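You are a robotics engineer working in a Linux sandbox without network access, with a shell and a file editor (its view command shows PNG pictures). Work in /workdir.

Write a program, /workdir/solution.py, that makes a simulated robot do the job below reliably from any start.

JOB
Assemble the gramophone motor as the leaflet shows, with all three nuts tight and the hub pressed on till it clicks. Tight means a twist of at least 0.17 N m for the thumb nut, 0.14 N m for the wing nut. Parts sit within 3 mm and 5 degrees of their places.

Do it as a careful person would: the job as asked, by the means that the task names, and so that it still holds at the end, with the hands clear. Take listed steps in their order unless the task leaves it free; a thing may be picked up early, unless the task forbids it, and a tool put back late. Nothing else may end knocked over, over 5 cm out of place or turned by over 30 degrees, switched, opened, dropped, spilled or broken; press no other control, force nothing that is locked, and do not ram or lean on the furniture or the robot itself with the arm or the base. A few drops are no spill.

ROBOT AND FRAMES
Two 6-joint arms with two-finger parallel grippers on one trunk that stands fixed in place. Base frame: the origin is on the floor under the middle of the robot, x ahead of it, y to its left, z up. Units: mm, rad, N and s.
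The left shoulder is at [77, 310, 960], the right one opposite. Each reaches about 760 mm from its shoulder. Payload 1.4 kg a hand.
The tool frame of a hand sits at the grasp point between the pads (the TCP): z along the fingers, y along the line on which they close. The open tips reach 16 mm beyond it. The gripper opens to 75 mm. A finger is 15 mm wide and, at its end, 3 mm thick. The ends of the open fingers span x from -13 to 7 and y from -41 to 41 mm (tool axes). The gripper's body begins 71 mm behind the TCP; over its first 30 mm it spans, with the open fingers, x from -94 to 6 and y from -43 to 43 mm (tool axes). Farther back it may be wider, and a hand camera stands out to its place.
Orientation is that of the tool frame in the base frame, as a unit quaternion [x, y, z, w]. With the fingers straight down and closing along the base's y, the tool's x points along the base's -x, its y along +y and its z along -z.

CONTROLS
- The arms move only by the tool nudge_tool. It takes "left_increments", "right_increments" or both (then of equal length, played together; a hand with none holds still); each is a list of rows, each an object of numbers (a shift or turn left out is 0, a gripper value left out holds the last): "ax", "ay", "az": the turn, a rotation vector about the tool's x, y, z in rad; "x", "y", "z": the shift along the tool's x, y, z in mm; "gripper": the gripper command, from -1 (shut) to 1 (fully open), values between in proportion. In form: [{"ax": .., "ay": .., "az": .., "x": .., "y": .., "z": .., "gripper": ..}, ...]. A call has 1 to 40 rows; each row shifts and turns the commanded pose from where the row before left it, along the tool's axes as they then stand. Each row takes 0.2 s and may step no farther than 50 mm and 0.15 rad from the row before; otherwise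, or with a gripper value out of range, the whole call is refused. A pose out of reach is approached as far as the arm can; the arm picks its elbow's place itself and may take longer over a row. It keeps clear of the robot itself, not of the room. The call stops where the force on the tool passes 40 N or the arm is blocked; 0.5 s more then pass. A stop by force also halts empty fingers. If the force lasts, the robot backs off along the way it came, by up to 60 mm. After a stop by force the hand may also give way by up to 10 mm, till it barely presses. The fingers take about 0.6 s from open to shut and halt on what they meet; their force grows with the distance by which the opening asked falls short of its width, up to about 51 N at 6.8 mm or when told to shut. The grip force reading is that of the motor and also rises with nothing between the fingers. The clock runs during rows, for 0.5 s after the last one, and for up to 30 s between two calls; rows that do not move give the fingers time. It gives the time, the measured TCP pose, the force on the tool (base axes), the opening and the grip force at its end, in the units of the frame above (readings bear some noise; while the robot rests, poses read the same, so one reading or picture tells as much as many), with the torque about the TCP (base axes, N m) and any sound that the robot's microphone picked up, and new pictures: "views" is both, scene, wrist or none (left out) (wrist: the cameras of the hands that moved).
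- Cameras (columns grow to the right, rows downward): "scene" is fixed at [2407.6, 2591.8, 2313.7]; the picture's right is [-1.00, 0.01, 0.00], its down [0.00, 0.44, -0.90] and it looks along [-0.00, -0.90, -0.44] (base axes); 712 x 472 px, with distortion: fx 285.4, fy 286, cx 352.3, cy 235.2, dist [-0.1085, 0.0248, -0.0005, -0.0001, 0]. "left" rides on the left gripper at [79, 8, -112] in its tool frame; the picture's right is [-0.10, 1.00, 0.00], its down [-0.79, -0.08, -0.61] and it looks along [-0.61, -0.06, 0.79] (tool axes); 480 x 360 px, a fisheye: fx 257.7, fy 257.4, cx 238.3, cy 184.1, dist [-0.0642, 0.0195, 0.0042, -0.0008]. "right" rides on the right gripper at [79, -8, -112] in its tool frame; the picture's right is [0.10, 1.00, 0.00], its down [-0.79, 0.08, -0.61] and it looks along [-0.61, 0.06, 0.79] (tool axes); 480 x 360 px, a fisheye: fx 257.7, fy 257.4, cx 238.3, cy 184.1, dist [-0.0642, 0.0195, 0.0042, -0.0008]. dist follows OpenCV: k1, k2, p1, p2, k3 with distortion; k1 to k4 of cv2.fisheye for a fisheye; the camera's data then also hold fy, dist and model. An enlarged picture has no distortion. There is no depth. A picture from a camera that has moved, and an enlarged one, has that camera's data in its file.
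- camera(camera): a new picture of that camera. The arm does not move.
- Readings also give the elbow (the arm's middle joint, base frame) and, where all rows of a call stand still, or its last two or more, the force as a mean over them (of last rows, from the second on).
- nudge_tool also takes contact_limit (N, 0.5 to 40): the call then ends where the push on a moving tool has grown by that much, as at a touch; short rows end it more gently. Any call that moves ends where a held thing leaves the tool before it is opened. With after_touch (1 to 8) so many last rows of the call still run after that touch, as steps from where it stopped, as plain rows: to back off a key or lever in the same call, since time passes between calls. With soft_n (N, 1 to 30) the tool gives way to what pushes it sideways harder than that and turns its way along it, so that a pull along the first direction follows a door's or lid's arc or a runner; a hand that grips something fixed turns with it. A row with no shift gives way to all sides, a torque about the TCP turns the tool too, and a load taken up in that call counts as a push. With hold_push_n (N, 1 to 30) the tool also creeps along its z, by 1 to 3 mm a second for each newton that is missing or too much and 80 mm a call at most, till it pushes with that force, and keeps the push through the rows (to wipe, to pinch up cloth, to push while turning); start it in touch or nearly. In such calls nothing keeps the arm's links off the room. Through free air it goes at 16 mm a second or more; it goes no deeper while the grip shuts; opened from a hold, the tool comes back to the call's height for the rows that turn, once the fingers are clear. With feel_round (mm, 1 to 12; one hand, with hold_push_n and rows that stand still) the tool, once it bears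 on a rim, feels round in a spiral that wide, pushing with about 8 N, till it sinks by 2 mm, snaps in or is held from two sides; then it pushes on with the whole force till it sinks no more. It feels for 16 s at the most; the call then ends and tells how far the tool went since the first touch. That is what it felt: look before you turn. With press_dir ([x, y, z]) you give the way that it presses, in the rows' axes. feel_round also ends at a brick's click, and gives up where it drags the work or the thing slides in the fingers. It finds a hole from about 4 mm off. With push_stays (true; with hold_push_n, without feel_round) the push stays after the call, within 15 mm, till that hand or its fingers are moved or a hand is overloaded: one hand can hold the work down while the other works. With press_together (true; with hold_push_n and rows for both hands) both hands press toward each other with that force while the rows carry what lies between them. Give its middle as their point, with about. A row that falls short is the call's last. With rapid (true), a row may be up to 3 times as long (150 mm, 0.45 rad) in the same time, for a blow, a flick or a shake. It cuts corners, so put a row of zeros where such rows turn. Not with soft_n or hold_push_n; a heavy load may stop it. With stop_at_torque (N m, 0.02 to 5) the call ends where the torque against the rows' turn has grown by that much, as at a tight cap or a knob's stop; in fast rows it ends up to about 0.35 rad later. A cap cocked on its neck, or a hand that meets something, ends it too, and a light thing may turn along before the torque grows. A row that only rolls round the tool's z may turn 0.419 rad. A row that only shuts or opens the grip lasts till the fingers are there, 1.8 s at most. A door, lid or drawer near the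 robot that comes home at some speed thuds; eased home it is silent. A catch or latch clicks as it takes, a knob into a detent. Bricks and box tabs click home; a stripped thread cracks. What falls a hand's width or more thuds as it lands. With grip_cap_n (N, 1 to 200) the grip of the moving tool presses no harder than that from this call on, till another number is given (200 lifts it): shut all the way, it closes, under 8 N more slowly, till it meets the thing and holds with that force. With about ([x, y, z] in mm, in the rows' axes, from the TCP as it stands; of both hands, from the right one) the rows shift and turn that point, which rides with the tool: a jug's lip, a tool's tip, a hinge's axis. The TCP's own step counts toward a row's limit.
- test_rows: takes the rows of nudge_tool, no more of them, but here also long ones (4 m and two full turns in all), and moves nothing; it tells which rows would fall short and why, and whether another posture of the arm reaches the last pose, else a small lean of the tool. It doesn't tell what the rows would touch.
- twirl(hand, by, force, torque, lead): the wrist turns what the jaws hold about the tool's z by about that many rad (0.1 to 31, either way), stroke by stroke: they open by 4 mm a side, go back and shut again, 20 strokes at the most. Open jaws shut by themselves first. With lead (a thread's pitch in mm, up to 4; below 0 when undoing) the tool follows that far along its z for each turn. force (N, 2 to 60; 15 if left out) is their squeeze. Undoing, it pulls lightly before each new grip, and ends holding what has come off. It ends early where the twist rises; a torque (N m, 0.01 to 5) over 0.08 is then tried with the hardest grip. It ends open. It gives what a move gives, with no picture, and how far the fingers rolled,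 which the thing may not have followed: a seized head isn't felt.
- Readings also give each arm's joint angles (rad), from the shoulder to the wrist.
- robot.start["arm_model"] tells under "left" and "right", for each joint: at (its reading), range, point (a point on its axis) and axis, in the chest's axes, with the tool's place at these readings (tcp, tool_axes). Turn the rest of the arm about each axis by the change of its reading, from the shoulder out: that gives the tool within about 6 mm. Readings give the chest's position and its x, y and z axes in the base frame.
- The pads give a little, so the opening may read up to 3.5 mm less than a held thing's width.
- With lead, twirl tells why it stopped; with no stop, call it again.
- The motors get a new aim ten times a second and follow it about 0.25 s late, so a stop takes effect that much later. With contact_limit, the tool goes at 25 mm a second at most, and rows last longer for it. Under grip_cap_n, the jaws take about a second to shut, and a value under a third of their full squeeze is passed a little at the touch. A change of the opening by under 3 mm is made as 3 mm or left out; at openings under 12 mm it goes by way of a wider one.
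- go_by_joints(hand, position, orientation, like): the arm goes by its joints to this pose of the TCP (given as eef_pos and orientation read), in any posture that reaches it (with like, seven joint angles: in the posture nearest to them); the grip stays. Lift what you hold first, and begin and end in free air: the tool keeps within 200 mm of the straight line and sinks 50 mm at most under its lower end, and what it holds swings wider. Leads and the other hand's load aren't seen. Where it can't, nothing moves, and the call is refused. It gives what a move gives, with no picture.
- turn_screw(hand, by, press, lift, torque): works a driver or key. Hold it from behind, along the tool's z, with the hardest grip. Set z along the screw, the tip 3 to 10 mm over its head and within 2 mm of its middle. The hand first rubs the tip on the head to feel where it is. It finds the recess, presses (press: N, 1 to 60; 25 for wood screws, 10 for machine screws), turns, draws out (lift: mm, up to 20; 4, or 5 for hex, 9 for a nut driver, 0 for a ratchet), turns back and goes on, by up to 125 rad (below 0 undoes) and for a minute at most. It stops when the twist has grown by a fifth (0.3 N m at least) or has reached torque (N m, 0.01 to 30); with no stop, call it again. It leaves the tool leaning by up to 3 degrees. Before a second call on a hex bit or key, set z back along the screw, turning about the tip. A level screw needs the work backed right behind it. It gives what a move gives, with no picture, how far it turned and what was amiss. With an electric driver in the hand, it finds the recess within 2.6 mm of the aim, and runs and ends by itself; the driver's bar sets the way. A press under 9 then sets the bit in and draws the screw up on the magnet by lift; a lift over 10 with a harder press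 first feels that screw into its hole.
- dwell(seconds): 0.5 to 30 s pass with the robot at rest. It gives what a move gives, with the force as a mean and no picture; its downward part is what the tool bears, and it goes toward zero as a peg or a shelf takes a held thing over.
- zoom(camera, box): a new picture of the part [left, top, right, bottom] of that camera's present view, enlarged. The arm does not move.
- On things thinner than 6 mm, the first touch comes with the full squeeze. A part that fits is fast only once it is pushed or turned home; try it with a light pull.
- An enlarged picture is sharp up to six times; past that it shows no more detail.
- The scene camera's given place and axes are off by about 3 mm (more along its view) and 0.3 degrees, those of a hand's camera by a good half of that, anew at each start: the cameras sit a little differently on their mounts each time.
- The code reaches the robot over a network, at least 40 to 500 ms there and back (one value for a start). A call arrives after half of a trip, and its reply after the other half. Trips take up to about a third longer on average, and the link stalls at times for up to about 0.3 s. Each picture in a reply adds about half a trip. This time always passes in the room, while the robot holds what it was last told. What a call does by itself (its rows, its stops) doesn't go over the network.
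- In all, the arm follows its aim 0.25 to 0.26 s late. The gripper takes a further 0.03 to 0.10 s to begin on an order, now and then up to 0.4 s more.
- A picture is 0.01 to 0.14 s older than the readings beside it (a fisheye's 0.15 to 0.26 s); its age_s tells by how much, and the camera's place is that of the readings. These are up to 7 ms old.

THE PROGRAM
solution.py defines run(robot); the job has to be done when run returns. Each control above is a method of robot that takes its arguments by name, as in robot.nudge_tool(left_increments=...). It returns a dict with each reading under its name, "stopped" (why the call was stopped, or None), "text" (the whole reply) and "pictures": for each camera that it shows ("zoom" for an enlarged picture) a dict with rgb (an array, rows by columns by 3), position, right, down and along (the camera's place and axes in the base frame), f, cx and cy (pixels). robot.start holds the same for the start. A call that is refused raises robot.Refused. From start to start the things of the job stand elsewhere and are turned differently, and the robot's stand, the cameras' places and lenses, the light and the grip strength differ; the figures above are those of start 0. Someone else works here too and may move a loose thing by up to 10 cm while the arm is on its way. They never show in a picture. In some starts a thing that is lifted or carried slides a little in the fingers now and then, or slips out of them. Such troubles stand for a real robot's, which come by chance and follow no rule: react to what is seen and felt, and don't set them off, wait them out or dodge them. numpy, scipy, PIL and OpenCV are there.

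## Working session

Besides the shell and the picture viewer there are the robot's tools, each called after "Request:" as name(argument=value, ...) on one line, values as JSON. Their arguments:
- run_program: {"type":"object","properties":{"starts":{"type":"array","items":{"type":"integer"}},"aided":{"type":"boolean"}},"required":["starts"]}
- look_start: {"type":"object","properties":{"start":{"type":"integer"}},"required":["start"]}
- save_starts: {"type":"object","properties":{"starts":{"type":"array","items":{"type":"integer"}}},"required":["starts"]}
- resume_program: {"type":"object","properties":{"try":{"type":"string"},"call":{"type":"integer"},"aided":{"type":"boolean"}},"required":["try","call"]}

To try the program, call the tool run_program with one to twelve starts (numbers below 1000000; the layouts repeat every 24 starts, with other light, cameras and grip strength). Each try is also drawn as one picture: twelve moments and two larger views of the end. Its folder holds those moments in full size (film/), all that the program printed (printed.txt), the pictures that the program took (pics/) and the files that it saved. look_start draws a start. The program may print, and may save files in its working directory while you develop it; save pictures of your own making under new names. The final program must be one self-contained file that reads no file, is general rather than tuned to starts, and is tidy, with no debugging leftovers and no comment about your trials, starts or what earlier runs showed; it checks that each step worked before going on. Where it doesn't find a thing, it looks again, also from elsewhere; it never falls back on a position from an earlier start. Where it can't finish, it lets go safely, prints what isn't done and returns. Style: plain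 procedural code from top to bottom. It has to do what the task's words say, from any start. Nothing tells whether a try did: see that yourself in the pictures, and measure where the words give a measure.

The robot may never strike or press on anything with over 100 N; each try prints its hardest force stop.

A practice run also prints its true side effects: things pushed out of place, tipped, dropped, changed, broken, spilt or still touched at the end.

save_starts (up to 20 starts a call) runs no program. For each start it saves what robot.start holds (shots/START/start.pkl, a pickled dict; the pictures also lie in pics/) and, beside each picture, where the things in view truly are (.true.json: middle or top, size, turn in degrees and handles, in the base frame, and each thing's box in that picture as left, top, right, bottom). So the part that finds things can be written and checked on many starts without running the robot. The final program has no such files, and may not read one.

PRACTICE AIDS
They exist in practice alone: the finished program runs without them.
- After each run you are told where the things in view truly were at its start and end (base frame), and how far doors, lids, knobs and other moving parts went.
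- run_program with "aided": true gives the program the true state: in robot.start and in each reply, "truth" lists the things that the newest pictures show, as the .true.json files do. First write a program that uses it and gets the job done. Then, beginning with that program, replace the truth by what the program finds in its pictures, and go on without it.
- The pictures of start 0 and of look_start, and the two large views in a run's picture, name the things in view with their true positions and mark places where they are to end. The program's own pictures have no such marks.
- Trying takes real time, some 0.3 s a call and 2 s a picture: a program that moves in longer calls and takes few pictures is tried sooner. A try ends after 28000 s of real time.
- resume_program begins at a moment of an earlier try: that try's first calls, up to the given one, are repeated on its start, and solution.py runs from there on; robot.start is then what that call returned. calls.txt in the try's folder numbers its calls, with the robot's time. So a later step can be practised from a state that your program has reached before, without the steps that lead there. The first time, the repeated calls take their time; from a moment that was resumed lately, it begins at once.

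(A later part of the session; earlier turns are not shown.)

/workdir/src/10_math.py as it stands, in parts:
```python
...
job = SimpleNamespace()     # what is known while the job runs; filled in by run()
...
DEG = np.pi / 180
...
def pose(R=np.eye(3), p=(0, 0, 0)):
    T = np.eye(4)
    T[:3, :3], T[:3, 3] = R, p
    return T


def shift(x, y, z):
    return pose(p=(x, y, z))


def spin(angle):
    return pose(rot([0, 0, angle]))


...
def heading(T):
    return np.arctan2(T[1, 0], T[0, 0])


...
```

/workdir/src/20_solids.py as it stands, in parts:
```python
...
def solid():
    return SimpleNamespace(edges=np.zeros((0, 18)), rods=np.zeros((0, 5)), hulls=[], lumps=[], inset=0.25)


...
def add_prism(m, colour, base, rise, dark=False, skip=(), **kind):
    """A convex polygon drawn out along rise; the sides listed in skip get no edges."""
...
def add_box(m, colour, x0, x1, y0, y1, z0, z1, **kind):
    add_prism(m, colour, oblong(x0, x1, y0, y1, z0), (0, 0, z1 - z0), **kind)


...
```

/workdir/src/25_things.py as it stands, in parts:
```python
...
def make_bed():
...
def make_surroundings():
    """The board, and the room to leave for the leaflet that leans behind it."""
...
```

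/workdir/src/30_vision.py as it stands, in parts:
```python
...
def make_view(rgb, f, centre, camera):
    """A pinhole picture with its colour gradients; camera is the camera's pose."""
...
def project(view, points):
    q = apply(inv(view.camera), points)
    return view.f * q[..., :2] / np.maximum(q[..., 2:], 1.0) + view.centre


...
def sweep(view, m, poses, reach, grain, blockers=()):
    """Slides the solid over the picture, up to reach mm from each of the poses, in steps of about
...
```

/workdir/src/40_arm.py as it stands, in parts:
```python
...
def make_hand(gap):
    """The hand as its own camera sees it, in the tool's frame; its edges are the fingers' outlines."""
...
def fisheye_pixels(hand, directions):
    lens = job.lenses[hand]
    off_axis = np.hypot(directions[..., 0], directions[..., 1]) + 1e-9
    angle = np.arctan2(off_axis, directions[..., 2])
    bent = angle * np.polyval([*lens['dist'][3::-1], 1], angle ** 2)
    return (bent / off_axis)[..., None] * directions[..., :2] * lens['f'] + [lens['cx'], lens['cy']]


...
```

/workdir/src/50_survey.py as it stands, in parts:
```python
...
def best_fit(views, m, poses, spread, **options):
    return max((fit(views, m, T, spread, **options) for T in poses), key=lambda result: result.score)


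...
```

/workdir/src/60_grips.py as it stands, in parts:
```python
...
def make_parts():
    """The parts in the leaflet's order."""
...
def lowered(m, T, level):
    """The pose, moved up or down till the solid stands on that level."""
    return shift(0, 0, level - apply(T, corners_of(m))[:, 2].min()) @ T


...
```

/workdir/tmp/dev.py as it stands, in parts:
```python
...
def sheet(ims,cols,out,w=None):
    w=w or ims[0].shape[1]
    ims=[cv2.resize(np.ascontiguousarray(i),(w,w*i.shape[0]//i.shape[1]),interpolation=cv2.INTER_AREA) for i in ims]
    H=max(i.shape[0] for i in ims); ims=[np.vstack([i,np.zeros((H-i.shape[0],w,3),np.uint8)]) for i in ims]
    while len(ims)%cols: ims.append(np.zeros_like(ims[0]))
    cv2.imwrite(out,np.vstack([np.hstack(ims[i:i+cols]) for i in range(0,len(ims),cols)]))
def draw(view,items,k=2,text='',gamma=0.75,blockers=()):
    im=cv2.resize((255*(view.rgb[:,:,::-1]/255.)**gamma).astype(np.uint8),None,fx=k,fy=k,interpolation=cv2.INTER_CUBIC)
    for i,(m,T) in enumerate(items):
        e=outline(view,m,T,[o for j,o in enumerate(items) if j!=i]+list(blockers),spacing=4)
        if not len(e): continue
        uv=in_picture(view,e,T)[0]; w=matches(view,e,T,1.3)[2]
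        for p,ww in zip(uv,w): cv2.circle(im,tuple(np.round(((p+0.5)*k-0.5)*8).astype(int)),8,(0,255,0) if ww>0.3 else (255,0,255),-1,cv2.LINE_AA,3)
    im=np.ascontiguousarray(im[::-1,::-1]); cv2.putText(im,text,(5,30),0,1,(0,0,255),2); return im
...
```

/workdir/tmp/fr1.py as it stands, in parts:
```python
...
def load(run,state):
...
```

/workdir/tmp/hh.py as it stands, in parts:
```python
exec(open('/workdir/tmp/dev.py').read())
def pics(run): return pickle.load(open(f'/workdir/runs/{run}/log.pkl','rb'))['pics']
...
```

```bash
cd /workdir && cat > tmp/s1.py <<'EOF'
exec(open('/workdir/tmp/dev.py').read())
for r in ('030_start17','030_start22','031_start4','031_start16'):
    L=pickle.load(open(f'runs/{r}/log.pkl','rb'))['pics']
    W=[p for p in L if p['tag']=='wide']
    ims=[]
    for p in W:
        im=np.ascontiguousarray(p['raw'][::-1,::-1,::-1]); cv2.putText(im,str(p['spot']),(5,20),0,.6,(0,0,255),2); ims.append(im)
        print(r,p['spot'],p['camera'][:3,3].round(0),'axis',p['camera'][:3,2].round(2))
    sheet(ims,4,f'tmp/wide_{r}.png',400)
EOF
python3 tmp/s1.py; grep -v steer runs/030_start22/printed.txt | cut -c1-220 | head -60
```

```text
030_start17 (-110, 220) [-158.  256.  283.] axis [ 0.33 -0.2  -0.92]
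030_start17 (10, 270) [-93. 303. 271.] axis [ 0.52 -0.14 -0.84]
030_start17 (170, 280) [-21. 314. 227.] axis [ 0.78 -0.14 -0.61]
030_start17 (140, 80) [-25. 177. 225.] axis [ 0.69 -0.39 -0.61]
030_start17 (-110, 30) [-172.  117.  266.] axis [ 0.32 -0.43 -0.85]
030_start17 (65, -260) [ -63. -274.  261.] axis [ 0.61  0.08 -0.79]
030_start17 (-110, -230) [-164. -249.  284.] axis [ 0.37  0.11 -0.92]
030_start17 (-110, -30) [-168.  -90.  281.] axis [ 0.33  0.34 -0.88]
030_start22 (-110, 220) [-160.  254.  280.] axis [ 0.33 -0.2  -0.92]
030_start22 (10, 270) [-96. 300. 269.] axis [ 0.53 -0.15 -0.84]
030_start22 (170, 280) [-21. 311. 227.] axis [ 0.78 -0.14 -0.6 ]
030_start22 (140, 80) [-27. 175. 224.] axis [ 0.7 -0.4 -0.6]
030_start22 (-110, 30) [-176.  117.  265.] axis [ 0.32 -0.43 -0.84]
030_start22 (65, -260) [ -40. -274.  272.] axis [ 0.54  0.07 -0.84]
030_start22 (-110, -230) [-165. -253.  283.] axis [ 0.38  0.11 -0.92]
030_start22 (-110, -30) [-142.  -78.  286.] axis [ 0.26  0.3  -0.92]
031_start4 (-110, 220) [-149.  268.  283.] axis [ 0.26 -0.29 -0.92]
031_start4 (10, 270) [-84. 326. 270.] axis [ 0.48 -0.27 -0.84]
031_start4 (170, 280) [-11. 346. 224.] axis [ 0.75 -0.28 -0.6 ]
031_start4 (140, 80) [-30. 211. 218.] axis [ 0.67 -0.53 -0.53]
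031_start4 (-110, 30) [-174.  147.  256.] axis [ 0.29 -0.53 -0.79]
031_start4 (65, -260) [ -64. -245.  260.] axis [ 0.61 -0.07 -0.79]
031_start4 (-110, -230) [-167. -228.  284.] axis [ 0.38 -0.03 -0.93]
031_start4 (-110, -30) [-156.  -65.  283.] axis [ 0.32  0.21 -0.92]
031_start16 (-110, 220) [-168.  234.  282.] axis [ 0.38 -0.08 -0.92]
031_start16 (10, 270) [-100.  269.  270.] axis [ 0.55 -0.02 -0.84]
031_start16 (170, 280) [-24. 276. 227.] axis [ 0.8   0.   -0.61]
031_start16 (140, 80) [-24. 137. 235.] axis [ 0.69 -0.26 -0.67]
031_start16 (-110, 30) [-169.   88.  276.] axis [ 0.35 -0.31 -0.88]
031_start16 (65, -260) [ -58. -304.  260.] axis [ 0.58  0.21 -0.79]
031_start16 (-110, -230) [-155. -268.  281.] axis [ 0.32  0.22 -0.92]
031_start16 (-110, -30) [-168. -121.  268.] axis [ 0.3   0.46 -0.84]
[3 t=3 r=6] ov1 sight left score 0.61 off [ 17.5  -38.85   3.05  -0.02  -1.    -1.07] resid [-0.02  0.   -0.07 -0.02 -0.08 -0.  ]
[4 t=3 r=8] ov2 sight left score 0.72 off [ 0.2   0.42  0.77 -0.05  0.04  0.07] resid [ 0.15  0.13  0.2  -0.01  0.01  0.02]
[6 t=6 r=12]   travel miss [-0.7  0.4 -0.1  0.4 -0.2  0.5] F [-2.7  3.   0.3] gap 75.0 
[7 t=6 r=13] ov3 sight left score 0.73 off [ 0.04 -1.64  2.82 -0.19  0.34  0.03] resid [-0.35  0.01  0.44 -0.05  0.42 -0.02]
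[8 t=9 r=17]   travel miss [ 34.  -36.5  -0.1   7.    6.6   0.4] F [ 4.8 -5.6  0.8] gap 75.0 
[9 t=9 r=18] ov4 sight left score 0.70 off [-0.57 -0.89  0.   -0.27  0.46  0.21] resid [-0.19 -0.27  0.04 -0.12  0.28  0.17]
[10 t=12 r=21]   travel miss [-0.7  0.5  1.2 -0.  -0.5 -0.2] F [-0.1 -2.3  0.6] gap 75.0 
[11 t=12 r=23] ov5 sight left score 0.71 off [-0.48 -0.11  0.09  0.35  0.12  0.11] resid [-0.17 -0.12  0.08  0.1   0.02 -0.  ]
[12 t=15 r=26]   travel miss [ 28.4 -20.1   0.3   4.2   5.   -0.2] F [-4.7  4.3 -1.8] gap 75.0 
[13 t=15 r=27] ov6 sight left score 0.73 off [ 0.12  0.51  0.78 -0.01 -0.   -0.01] resid [-0.01  0.3   0.47 -0.    0.03 -0.  ]
[14 t=18 r=30]   travel miss [ 1.2 -0.2  2.3 -0.3 -0.3  0. ] F [ 3.9 -2.1 -0.3] gap 75.0 
[15 t=18 r=32] ov7 sight left score 0.66 off [-0.57  0.8   1.16  0.17  0.05 -0.19] resid [-0.43  0.47  0.48  0.12  0.11 -0.13]
[16 t=20 r=35]   travel miss [ 0.5 -0.4 -2.2  0.1 -0.   0. ] F [-5.3  1.8 -1.1] gap 75.0 
[17 t=20 r=37] ov8 sight left score 0.72 off [ 0.77 -1.67  1.76  0.14 -0.88  0.13] resid [ 0.17 -0.58  0.58  0.25 -0.56  0.1 ]
[18 t=23 r=40]   travel miss [ 47.2 -28.6  -0.3   3.4   5.9  -0.2] F [-7.4  2.7 -1.8] gap 75.0 
[19 t=23 r=41] ov9 sight left score 0.74 off [-1.73 -1.79 -0.6   0.1   0.02 -0.18] resid [-1.09 -1.21 -0.54  0.17 -0.12 -0.14]
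[20 t=27 r=46]   travel miss [ 1.   0.2  3.2  0.  -0.3  0.4] F [ 1.8 -1.  -0.4] gap 75.0 
[21 t=27 r=47] lookout -110 220 cam [-160.34  254.19  280.21] lean 15.195609290066567
[23 t=29 r=50]   travel miss [ 0.7 -0.7 -0.7 -0.   0.3  0.1] F [ 4.7 -1.1  1.2] gap 75.0 
[24 t=29 r=51] lookout 10 270 cam [-95.53 300.3  269.29] lean 4.824708553320015
[26 t=31 r=54]   travel miss [ 0.2  0.7 -2.9 -0.1 -0.1  0.4] F [-2.6  0.4  1.6] gap 75.0 
[27 t=31 r=55] lookout 170 280 cam [-20.65 311.47 227.24] lean 14.95002481521453
[30 t=34 r=59]   travel miss [-2.8 -1.1  0.3 -0.1  0.3  0.1] F [-6.6  3.  -1.3] gap 75.0 
[31 t=34 r=60] lookout 140 80 cam [-27.01 174.91 224.29] lean 15.338257952446888
[34 t=36 r=65]   travel miss [ 1.7  0.4  3.8 -0.3 -0.3  0.3] F [ 5.7 -5.8  0. ] gap 75.0 
[35 t=36 r=66] lookout -110 30 cam [-176.43  116.84  265.4 ] lean 5.276744693360976
[40 t=43 r=77] ov10 sight right score 0.66 off [10.65 22.39 10.71  1.39 -4.23  2.99] resid [-0.45  0.09 -0.64  0.02 -1.15 -0.17]
[41 t=43 r=79] ov11 sight right score 0.75 off [ 0.18  0.5   0.61 -0.18 -1.49 -0.42] resid [ 0.11  0.25  0.18 -0.06 -0.56 -0.13]
[43 t=47 r=83]   travel miss [-2.7  0.3  0.4  0.3 -0.6 -0. ] F [ 0.9  1.1 -0.1] gap 75.0 
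[44 t=47 r=85] ov12 sight right score 0.74 off [ 0.65  0.75  5.63  0.32 -0.47 -0.25] resid [-0.61  0.26  0.69 -0.01  0.01 -0.05]
[45 t=50 r=88]   travel miss [-2.  -0.1 -2.5 -3.9  4.5 -0.1] F [-2.7 -3.6 -1.2] gap 75.0 
[46 t=50 r=89] ov13 sight right score 0.76 off [ 1.23 -0.87 -0.78  0.07 -0.22 -0.37] resid [ 0.45 -0.44 -0.62  0.05 -0.06 -0.3 ]
[47 t=53 r=92]   travel miss [-0.7  0.9 -0.1  0.2 -0.3  0.4] F [ 1.1  4.2 -0.5] gap 75.0 
[48 t=53 r=94] ov14 sight right score 0.72 off [-0.41  0.69  1.75 -0.06 -0.56  0.43] resid [-0.28  0.2   0.4   0.03 -0.29  0.43]
[49 t=56 r=98]   travel miss [-0.8  0.1  0.8  0.1  0.2  0.6] F [-7.  -3.5 -3.1] gap 75.0 
[50 t=56 r=99] ov15 sight right score 0.74 off [ 3.36 -1.37  1.49  0.22 -0.28 -0.24] resid [ 1.93 -0.95  0.54  0.1  -0.05 -0.25]
[51 t=59 r=102]   travel miss [-0.9 -2.4  0.5  0.1 -0.3  0.4] F [3.9 2.6 0.7] gap 75.0 
[52 t=59 r=104] ov16 sight right score 0.72 off [-0.93  0.89  1.33  0.47  0.03  0.34] resid [-0.51  0.49  0.37  0.29  0.03  0.22]
[53 t=62 r=107]   travel miss [-0.3 -0.7 -2.9  0.2  0.1  0.3] F [ 2.4  1.1 -0.2] gap 75.0 
[54 t=62 r=108] ov17 sight right score 0.70 off [-1.14  0.64 -0.17  0.3  -0.01  0.32] resid [-0.57  0.37 -0.06  0.19 -0.05  0.24]
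[55 t=64 r=111]   travel miss [ 4.5  1.3 -4.  -1.8  3.3  0.5] F [1.6 0.6 0.8] gap 75.0 
[56 t=64 r=113] ov18 sight right score 0.74 off [ 8.43 -4.03 -0.7   0.34 -0.45 -0.46] resid [ 6.57 -3.28 -0.29  0.4  -0.16 -0.39]
[57 t=69 r=118]   travel miss [-0.6 -1.8 -1.3 -0.1  0.2  0. ] F [1.4 0.1 0.3] gap 75.0 
[58 t=69 r=119] lookout 65 -260 cam [ -39.62 -274.24  271.52] lean 4.775853866088291
[61 t=72 r=124]   travel miss [ 1.   1.2  1.7 -0.4 -0.1  0.3] F [ 5.2  0.1 -0.4] gap 75.0 
[62 t=72 r=125] lookout -110 -230 cam [-164.53 -253.29  282.75] lean 15.122823908796573
[65 t=74 r=129]   travel miss [-1.9 -0.3 -1.4 -0.5  0.1  0.1] F [-3.5 -3.3  0.6] gap 75.0 
[66 t=74 r=130] lookout -110 -30 cam [-142.04  -78.17  285.54] lean 14.51736548679502
[67 t=74 r=131] checkpoint cal
```

View /workdir/tmp/wide_030_start17.png

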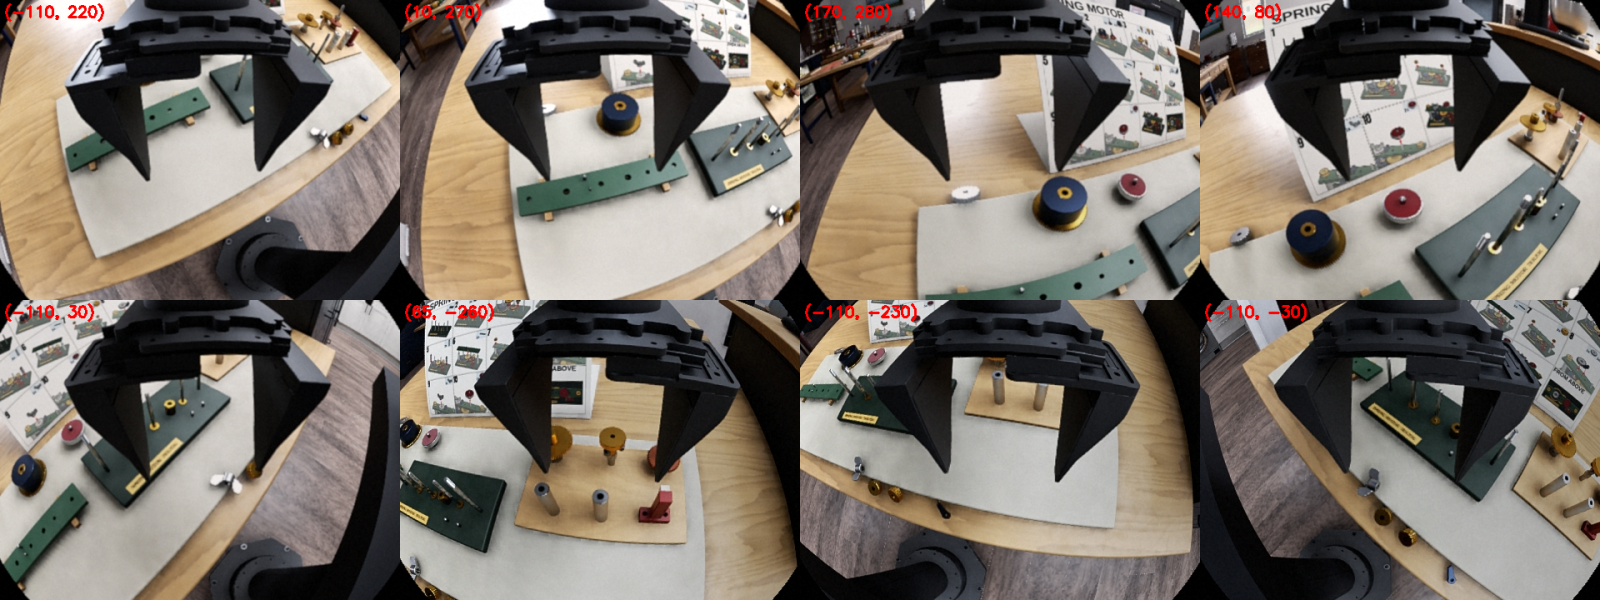

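View /workdir/tmp/wide_031_start16.png

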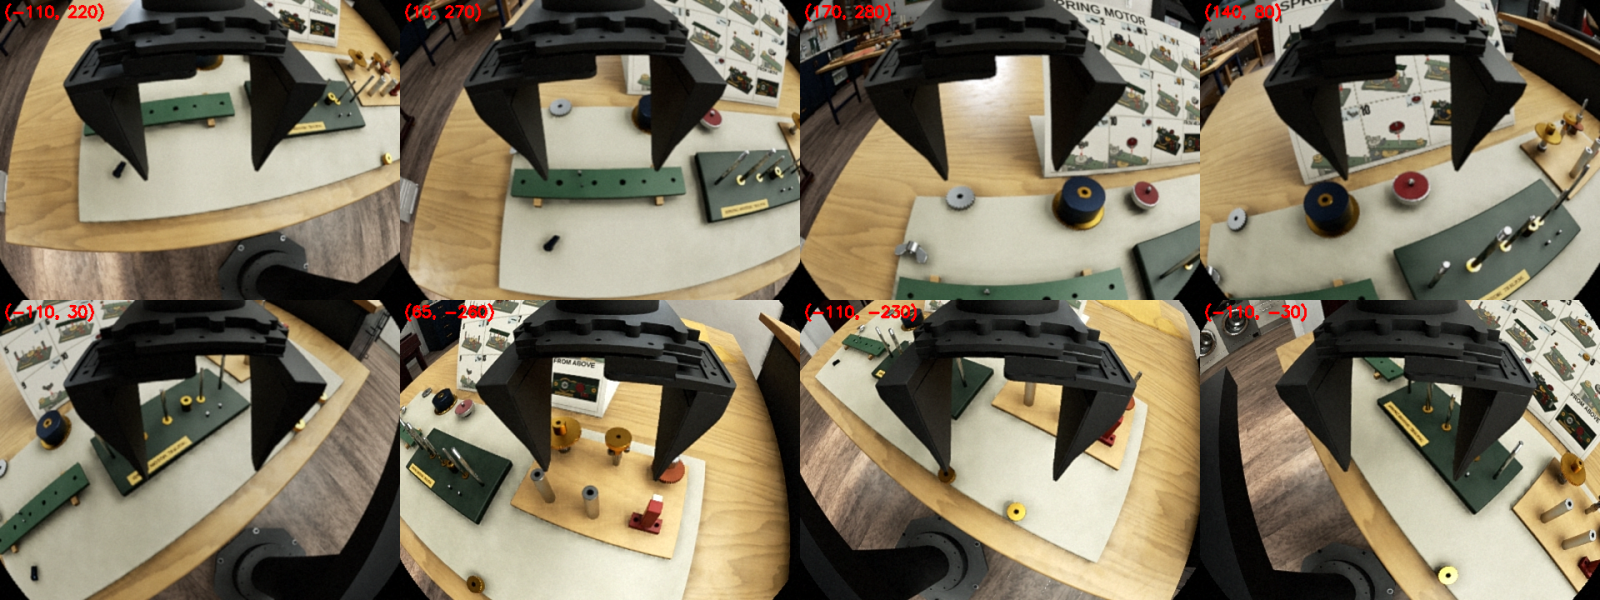

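```bash
cd /workdir && cat > tmp/s2.py <<'EOF'
exec(open('/workdir/tmp/dev.py').read())
ims=[]
for r in ('030_start17','030_start22','031_start4','031_start16'):
    L=pickle.load(open(f'runs/{r}/log.pkl','rb'))['pics']
    for i,p in enumerate(L):
        if p['tag']!='part': continue
        im=np.ascontiguousarray(p['rgb'][::-1,::-1,::-1]); cv2.putText(im,f"{r[9:]}:{i} {p['truth']['name'][:7]} t{p['truth']['tilt']}",(5,35),0,1.2,(0,0,255),3); ims.append(im)
print(len(ims))
sheet(ims,8,'tmp/parts.png',200)
EOF
python3 tmp/s2.py
```

```text
45
```

View /workdir/tmp/parts.png

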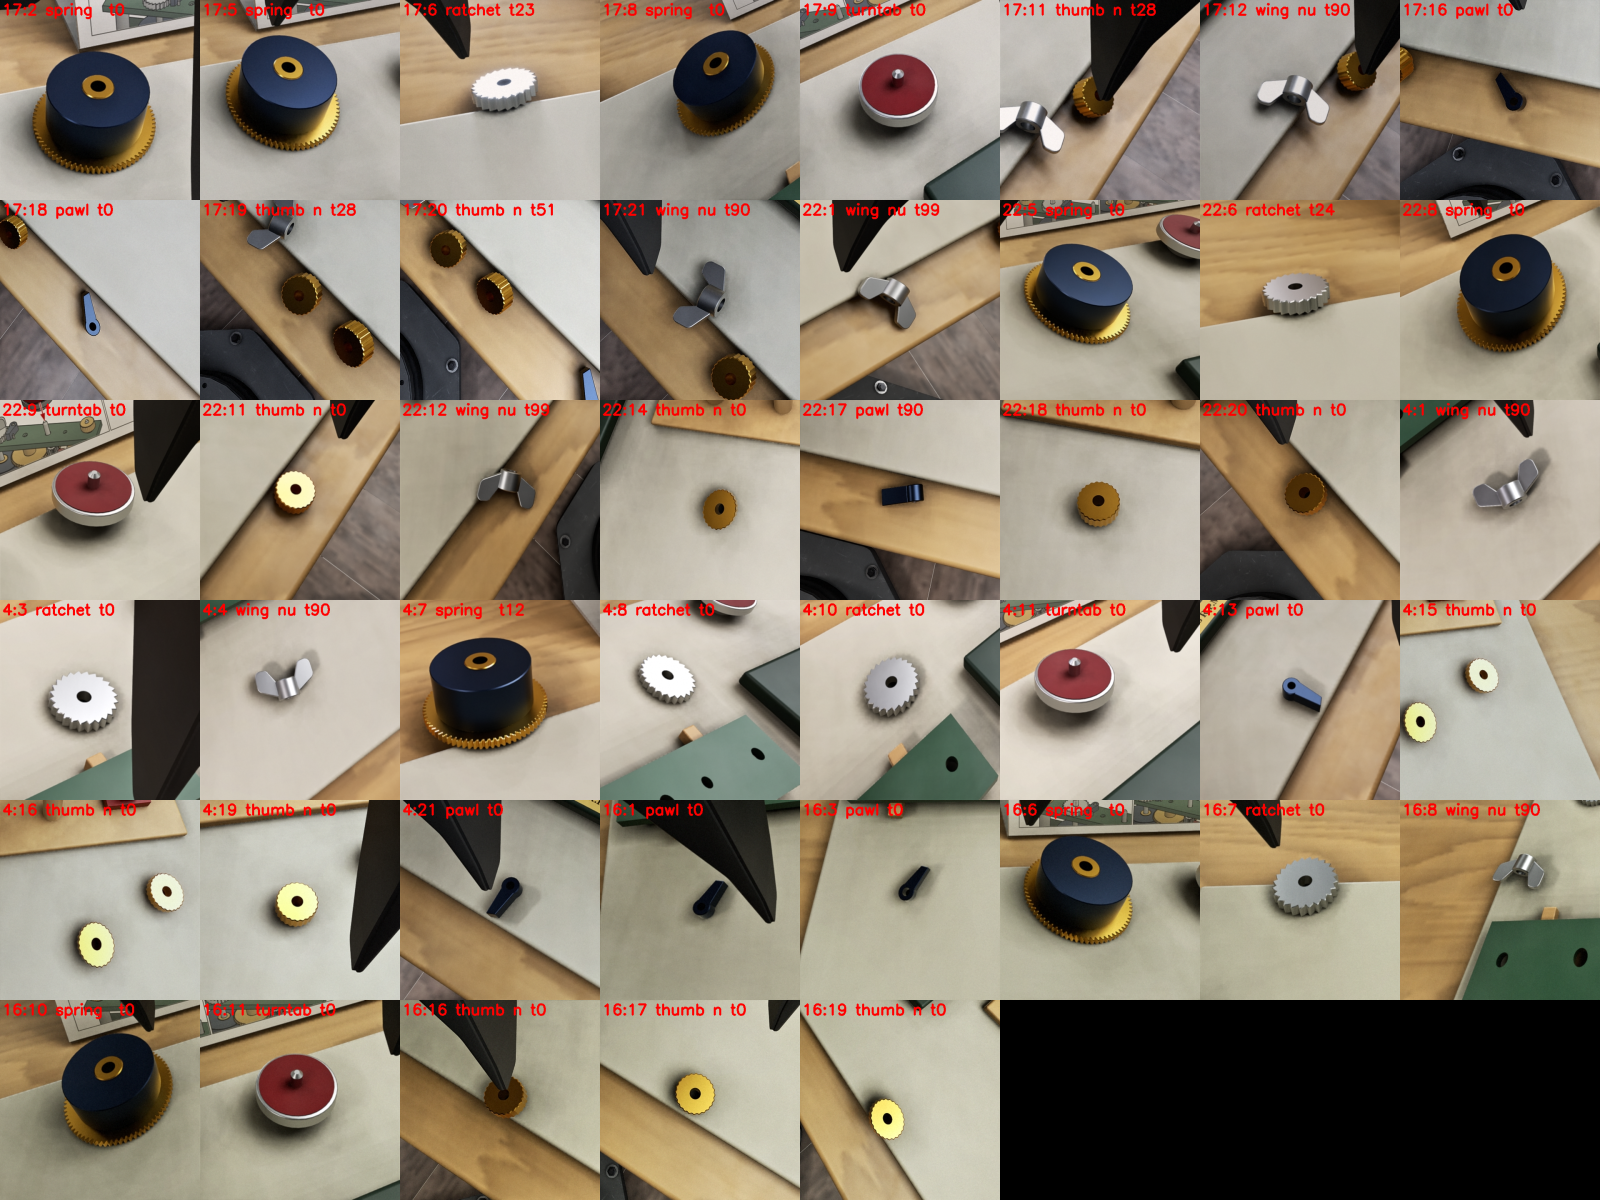

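```bash
cd /workdir
cat > tmp/sv.py <<'EOF'
exec(open('/workdir/tmp/dev.py').read())
RUNS=('030_start17','030_start22','031_start4','031_start16')
def load(r):
    vars(job).update(pickle.load(open(glob.glob(f'/workdir/runs/{r}/state_*cal.pkl')[0],'rb')))
    job.things={'bed':SimpleNamespace(solid=make_bed(),pose=np.eye(4),fixed=True),'surroundings':SimpleNamespace(solid=make_surroundings(),pose=np.eye(4),fixed=False)}
    job.things.update(make_parts())
    L=pickle.load(open(f'/workdir/runs/{r}/log.pkl','rb'))['pics']
    job.Y0=next(a['centre'][1] for a in job.truth if a['name']=='motor bed')
    return L
def view_of(p):
    rgb=p['rgb']
    if rgb is None:
        f,centre=p['f'],p['centre']; u,v=np.meshgrid(np.arange(1120.0),np.arange(520.0))
        source=fisheye_pixels(p['hand'],np.dstack([u-centre[0],v-centre[1],np.full(u.shape,f)]))
        rgb=cv2.remap(p['raw'],source.astype(np.float32),None,cv2.INTER_CUBIC,borderMode=cv2.BORDER_REPLICATE)
    v=make_view(rgb,p['f'],p['centre'],p['camera']); v.hand,v.tool=p['hand'],p['tool']; v.blockers=[(make_hand(p['gap']),v.tool)]
    return v
def ortho(v,z=0,x=(-230,420),y=(-480,480)):
    X,Y=np.meshgrid(np.arange(x[1],x[0],-1.),np.arange(y[1],y[0],-1.),indexing='ij')
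    P=np.dstack([X,Y,np.full(X.shape,z)]); uv=project(v,P).astype(np.float32)
    return cv2.remap(v.rgb,uv,None,cv2.INTER_LINEAR)
EOF
cat > tmp/s3.py <<'EOF'
exec(open('/workdir/tmp/sv.py').read())
ims=[]
for r in RUNS:
    L=load(r); print(r,job.Y0,{a['name']:(np.array(a['centre'])-[465,job.Y0,752]).tolist()+[a['size']] for a in job.truth if any(k in a['name'] for k in('leaf','stand','card','board','rest','table','bench'))})
    for p in L:
        if p['tag']=='wide' and p['spot'] in((170,280),(65,-260)):
            im=np.ascontiguousarray(ortho(view_of(p),-12,(100,500),(-400,400))[:,:,::-1])
            for x in range(100,500,50): cv2.line(im,(0,500-x),(10,500-x),(0,0,255)); cv2.putText(im,str(x),(10,504-x),0,.4,(0,0,255))
            for y in range(-400,400,50): cv2.line(im,(400-y,390),(400-y,400),(0,0,255)); cv2.putText(im,str(y),(390-y,388),0,.4,(0,0,255))
            ims.append(im)
sheet(ims,2,'tmp/o.png')
EOF
python3 tmp/s3.py
```

```text
030_start17 -35.0 {'turntable spindle': [105.0, -335.0, 53.0, [42.0, 42.0, 90.0]], 'turntable hub': [110.0, 100.0, 16.0, [48.0, 48.0, 32.0]], 'bridge rest': [10.0, 268.0, 5.0, [170.0, 60.0, 10.0]], 'repair board': [10.0, 0.0, -6.0, [800.0, 300.0, 12.0]], 'peg board': [65.0, -260.0, 15.0, [220.0, 140.0, 30.0]]}
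030_start22 -35.0 {'turntable spindle': [105.0, -335.0, 53.0, [42.0, 42.0, 90.0]], 'turntable hub': [144.0, 24.0, 16.0, [48.0, 48.0, 32.0]], 'bridge rest': [10.0, 268.0, 5.0, [170.0, 60.0, 10.0]], 'repair board': [10.0, 0.0, -6.0, [800.0, 300.0, 12.0]], 'peg board': [65.0, -260.0, 15.0, [220.0, 140.0, 30.0]]}
031_start4 -135.0 {'turntable spindle': [105.0, -335.0, 53.0, [42.0, 42.0, 90.0]], 'turntable hub': [122.0, 57.0, 16.0, [48.0, 48.0, 32.0]], 'bridge rest': [10.0, 268.0, 5.0, [170.0, 60.0, 10.0]], 'repair board': [10.0, 0.0, -6.0, [800.0, 300.0, 12.0]], 'peg board': [65.0, -260.0, 15.0, [220.0, 140.0, 30.0]]}
031_start16 65.0 {'turntable spindle': [105.0, -335.0, 53.0, [42.0, 42.0, 90.0]], 'turntable hub': [124.0, 69.0, 16.0, [48.0, 48.0, 32.0]], 'bridge rest': [10.0, 268.0, 5.0, [170.0, 60.0, 10.0]], 'repair board': [10.0, 0.0, -6.0, [800.0, 300.0, 12.0]], 'motor leaflet': [295.0, 0.0, 121.0, [420.0, 193.0, 265.0]], 'peg board': [65.0, -260.0, 15.0, [220.0, 140.0, 30.0]]}
```

View /workdir/tmp/o.png

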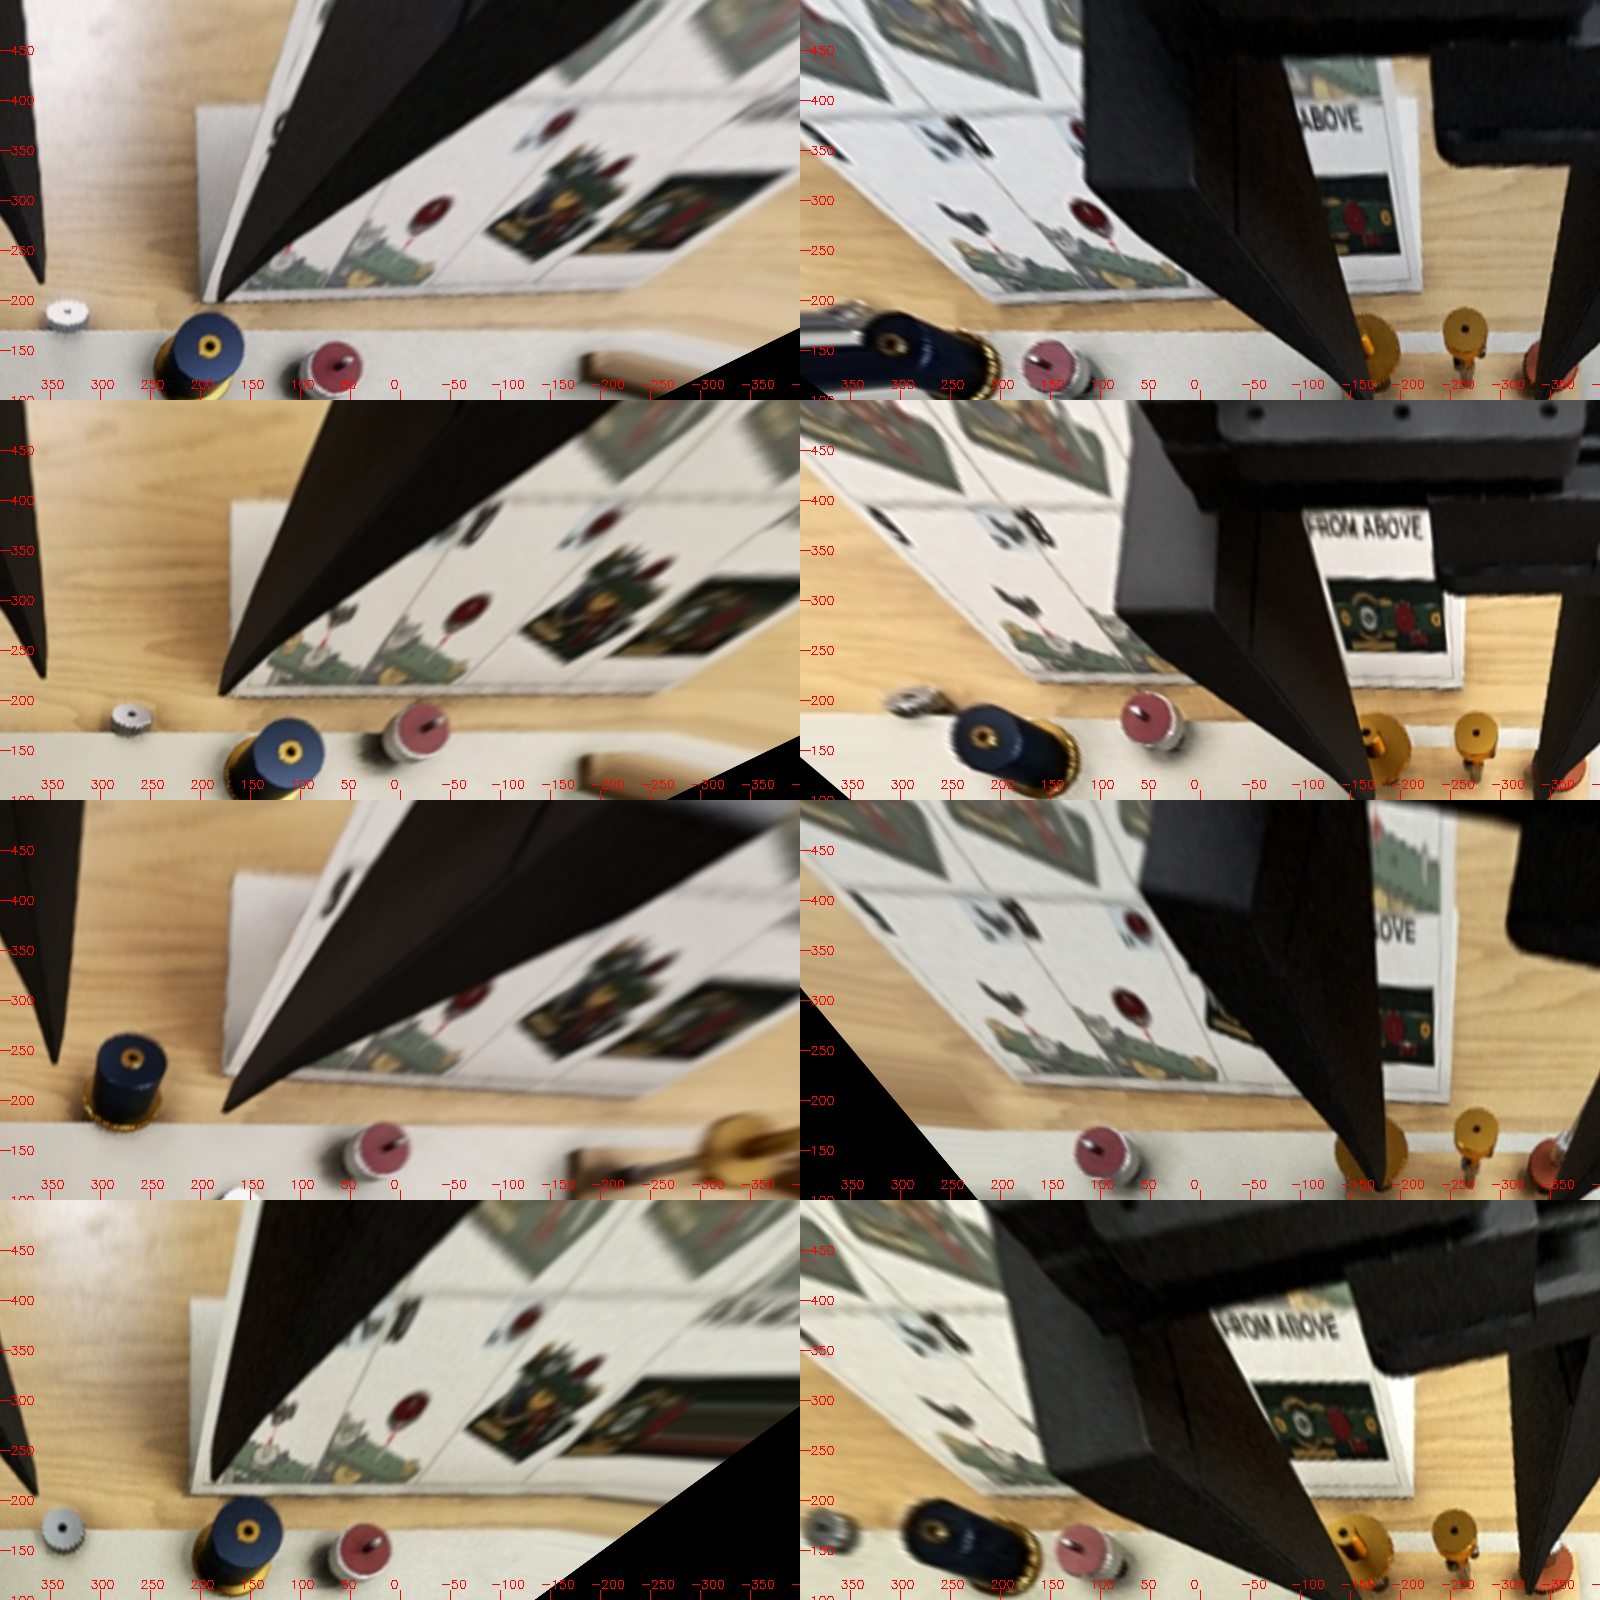

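```bash
cd /workdir && cat > tmp/s4.py <<'EOF'
import json,glob
for s in range(40):
    T={}
    for f in glob.glob(f'shots/{s}/pics/*.true.json'):
        for t in json.load(open(f))['things']: T[t['name']]=t
    Y0=T['motor bridge']['centre'][1]-268
    out=[]
    for n in ('motor leaflet','peg board','motor bridge','repair board','speed brake'):
        if n in T: t=T[n]; out.append(f"{n[-7:]} {t['centre'][0]-465:.0f},{t['centre'][1]-Y0:.0f} y{t['yaw']}")
    print(s,Y0,' | '.join(out))
print({n:(t['centre'],t['size']) for n,t in T.items()})
EOF
python3 tmp/s4.py
```

```text
0 -35.0 g board 65,-260 y-90.0 |  bridge 10,268 y-90.0 | d brake 32,-325 y-90.0
1 -35.0 g board 65,-260 y-90.0 |  bridge 10,268 y-90.0 | d brake 32,-325 y-90.0
2 -85.0  bridge 10,268 y-90.0 | r board 10,0 y-90.0 | d brake 32,-325 y-90.0
3 -35.0 g board 65,-260 y-90.0 |  bridge 10,268 y-90.0 | d brake 32,-325 y-90.0
4 -135.0  bridge 10,268 y-90.0 | d brake 32,-325 y-90.0
5 -85.0 g board 65,-260 y-90.0 |  bridge 10,268 y-90.0 | d brake 32,-325 y-90.0
6 15.0  bridge 10,268 y-90.0 | r board 10,0 y-90.0 | d brake 32,-325 y-90.0
7 -35.0  bridge 10,268 y-90.0 | d brake 32,-325 y-90.0
8 -35.0  bridge 10,268 y-90.0 | d brake 32,-325 y-90.0
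9 -35.0  bridge 10,268 y-90.0 | d brake 32,-325 y-90.0
10 -35.0  bridge 10,268 y-90.0 | d brake 32,-325 y-90.0
11 15.0  bridge 10,268 y-90.0 | d brake 32,-325 y-90.0
12 -85.0 g board 65,-260 y-90.0 |  bridge 10,268 y-90.0 | d brake 32,-325 y-90.0
13 -35.0 g board 65,-260 y-90.0 |  bridge 10,268 y-90.0 | d brake 32,-325 y-90.0
14 15.0 g board 65,-260 y-90.0 |  bridge 10,268 y-90.0 | d brake 32,-325 y-90.0
15 -35.0  bridge 10,268 y-90.0 | d brake 32,-325 y-90.0
16 65.0  bridge 10,268 y-90.0 | d brake 33,-325 y-90.0
17 -35.0  bridge 10,268 y-90.0 | d brake 32,-325 y-90.0
18 65.0  bridge 10,268 y-90.0 | r board 10,0 y-90.0 | d brake 33,-325 y-90.0
19 -35.0  bridge 10,268 y-90.0 | d brake 32,-325 y-90.0
20 -85.0 g board 65,-260 y-90.0 |  bridge 10,268 y-90.0 | d brake 32,-325 y-90.0
21 -35.0  bridge 10,268 y-90.0 | d brake 32,-325 y-90.0
22 -35.0  bridge 10,268 y-90.0 | d brake 32,-325 y-90.0
23 -35.0  bridge 10,268 y-90.0 | r board 10,0 y-90.0 | d brake 32,-325 y-90.0
24 -35.0 g board 65,-260 y-90.0 |  bridge 10,268 y-90.0 | d brake 32,-325 y-90.0
25 -35.0 g board 65,-260 y-90.0 |  bridge 10,268 y-90.0 | d brake 32,-325 y-90.0
26 -85.0  bridge 10,268 y-90.0 | d brake 32,-325 y-90.0
27 -35.0 g board 65,-260 y-90.0 |  bridge 10,268 y-90.0 | d brake 32,-325 y-90.0
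28 -135.0  bridge 10,268 y-90.0 | d brake 32,-325 y-90.0
29 -85.0 g board 65,-260 y-90.0 |  bridge 10,268 y-90.0 | d brake 32,-325 y-90.0
30 15.0  bridge 10,268 y-90.0 | d brake 32,-325 y-90.0
31 -35.0 g board 65,-260 y-90.0 |  bridge 10,268 y-90.0 | d brake 32,-325 y-90.0
32 -35.0  bridge 10,268 y-90.0 | d brake 32,-325 y-90.0
33 -35.0  bridge 10,268 y-90.0 | r board 10,0 y-90.0 | d brake 32,-325 y-90.0
34 -35.0  bridge 10,268 y-90.0 | d brake 32,-325 y-90.0
35 15.0 g board 65,-260 y-90.0 |  bridge 10,268 y-90.0 | d brake 33,-325 y-90.0
36 -85.0  bridge 10,268 y-90.0 | d brake 32,-325 y-90.0
37 -35.0 g board 65,-260 y-90.0 |  bridge 10,268 y-90.0 | d brake 32,-325 y-90.0
38 15.0  bridge 10,268 y-90.0 | d brake 33,-325 y-90.0
39 -35.0  bridge 10,268 y-90.0 | r board 10,0 y-90.0 | d brake 32,-325 y-90.0
{'spring barrel': ([668.0, 251.0, 756.0], [70.0, 70.0, 32.0]), 'turntable spindle': ([570.0, -370.0, 805.0], [42.0, 42.0, 90.0]), 'governor': ([570.0, -300.0, 789.0], [32.0, 32.0, 58.0]), 'speed brake': ([497.0, -360.0, 790.0], [38.0, 23.0, 61.0]), 'pillar': ([490.0, -295.0, 791.0], [16.0, 16.0, 62.0]), 'motor bridge': ([475.0, 233.0, 771.0], [232.0, 40.0, 19.0]), 'pawl': ([375.0, -289.0, 757.0], [12.0, 26.0, 10.0]), 'ratchet wheel': ([552.0, 182.0, 756.0], [37.0, 37.0, 8.0]), 'thumb nut': ([427.0, -237.0, 759.0], [24.0, 24.0, 14.0]), 'wing nut': ([331.0, -85.0, 760.0], [42.0, 16.0, 22.0]), 'turntable hub': ([604.0, -1.0, 768.0], [48.0, 48.0, 32.0]), 'motor bed': ([465.0, -35.0, 804.0], [240.0, 110.0, 105.0]), 'repair board': ([475.0, -35.0, 746.0], [800.0, 300.0, 12.0]), 'bridge rest': ([475.0, 233.0, 757.0], [170.0, 60.0, 10.0])}
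```

```bash
cd /workdir && cat > tmp/s5.py <<'EOF'
exec(open('/workdir/tmp/sv.py').read())
def mk(g):
    m=solid()
    add_prism(m,'steel',[(0,-210,0),(g['top'],-210,g['h']),(g['top']+4,-210,g['h']-2),(5,-210,0)],(0,420,0))
    add_box(m,'steel',3,193,-210,210,0,2)
    return m
ims=[];views=[];Ts=[];group=[]
g=dict(top=135,h=265)
for i,r in enumerate(RUNS):
    L=load(r); vs=[view_of(p) for p in L if p['tag']=='wide' and p['spot'] in((170,280),(140,80),(65,-260),(10,270))]
    best=None
    for top in (110,130,150,170,190):
        m=mk(dict(top=top,h=265))
        P=sweep(vs[2],m,[shift(205,-20,-12)@spin(a*DEG) for a in range(-8,9,2)],80,2.5)[:4]+sweep(vs[1],m,[shift(205,-20,-12)@spin(a*DEG) for a in range(-8,9,2)],80,2.5)[:4]
        P=[lowered(m,pose(spin(heading(T))[:3,:3],T[:3,3]),-12) for T in P]
        f=best_fit(vs,m,P,(30,30,3,.01,.01,.1),search=8)
        print(r,top,round(f.score,2),f.pose[:3,3],round(heading(f.pose)/DEG,1))
        if best is None or f.score>best[0].score: best=f,m
    ims+=[draw(v,[(best[1],best[0].pose)],1) for v in vs[1:]]
sheet(ims,3,'tmp/o.png',530)
EOF
python3 tmp/s5.py
```

```text
030_start17 110 0.65 [209.12 -11.91 -16.3 ] 2.0
030_start17 130 0.67 [207.44 -11.82 -14.58] 2.0
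030_start17 150 0.65 [201.82  -8.93  -8.77] 2.5
030_start17 170 0.6 [205.5  -12.08 -12.57] 2.6
030_start17 190 0.57 [205.44 -12.16 -12.48] 2.9
030_start22 110 0.61 [204.83 -39.41  -9.93] 0.1
030_start22 130 0.61 [204.69 -39.44  -9.77] 0.1
030_start22 150 0.62 [206.   -39.53 -11.15] 0.2
030_start22 170 0.61 [204.84 -39.42  -9.94] 0.1
030_start22 190 0.61 [204.37 -39.32  -9.45] -0.2
031_start4 110 0.53 [213.57 -29.16  -8.84] -2.6
031_start4 130 0.57 [211.23 -29.07  -6.22] -2.6
031_start4 150 0.6 [207.24 -29.13 -10.4 ] -2.6
031_start4 170 0.54 [205.44 -28.97  -8.69] -2.4
031_start4 190 0.53 [208.25 -29.64 -11.48] -2.1
031_start16 110 0.62 [212.22  -1.29 -18.58] -0.2
031_start16 130 0.62 [211.68  -1.39 -17.96] 0.1
031_start16 150 0.61 [209.93  -1.44 -16.2 ] 0.2
031_start16 170 0.59 [211.86  -1.98 -18.07] 0.6
031_start16 190 0.41 [204.08 -12.23 -10.28] -0.5
```

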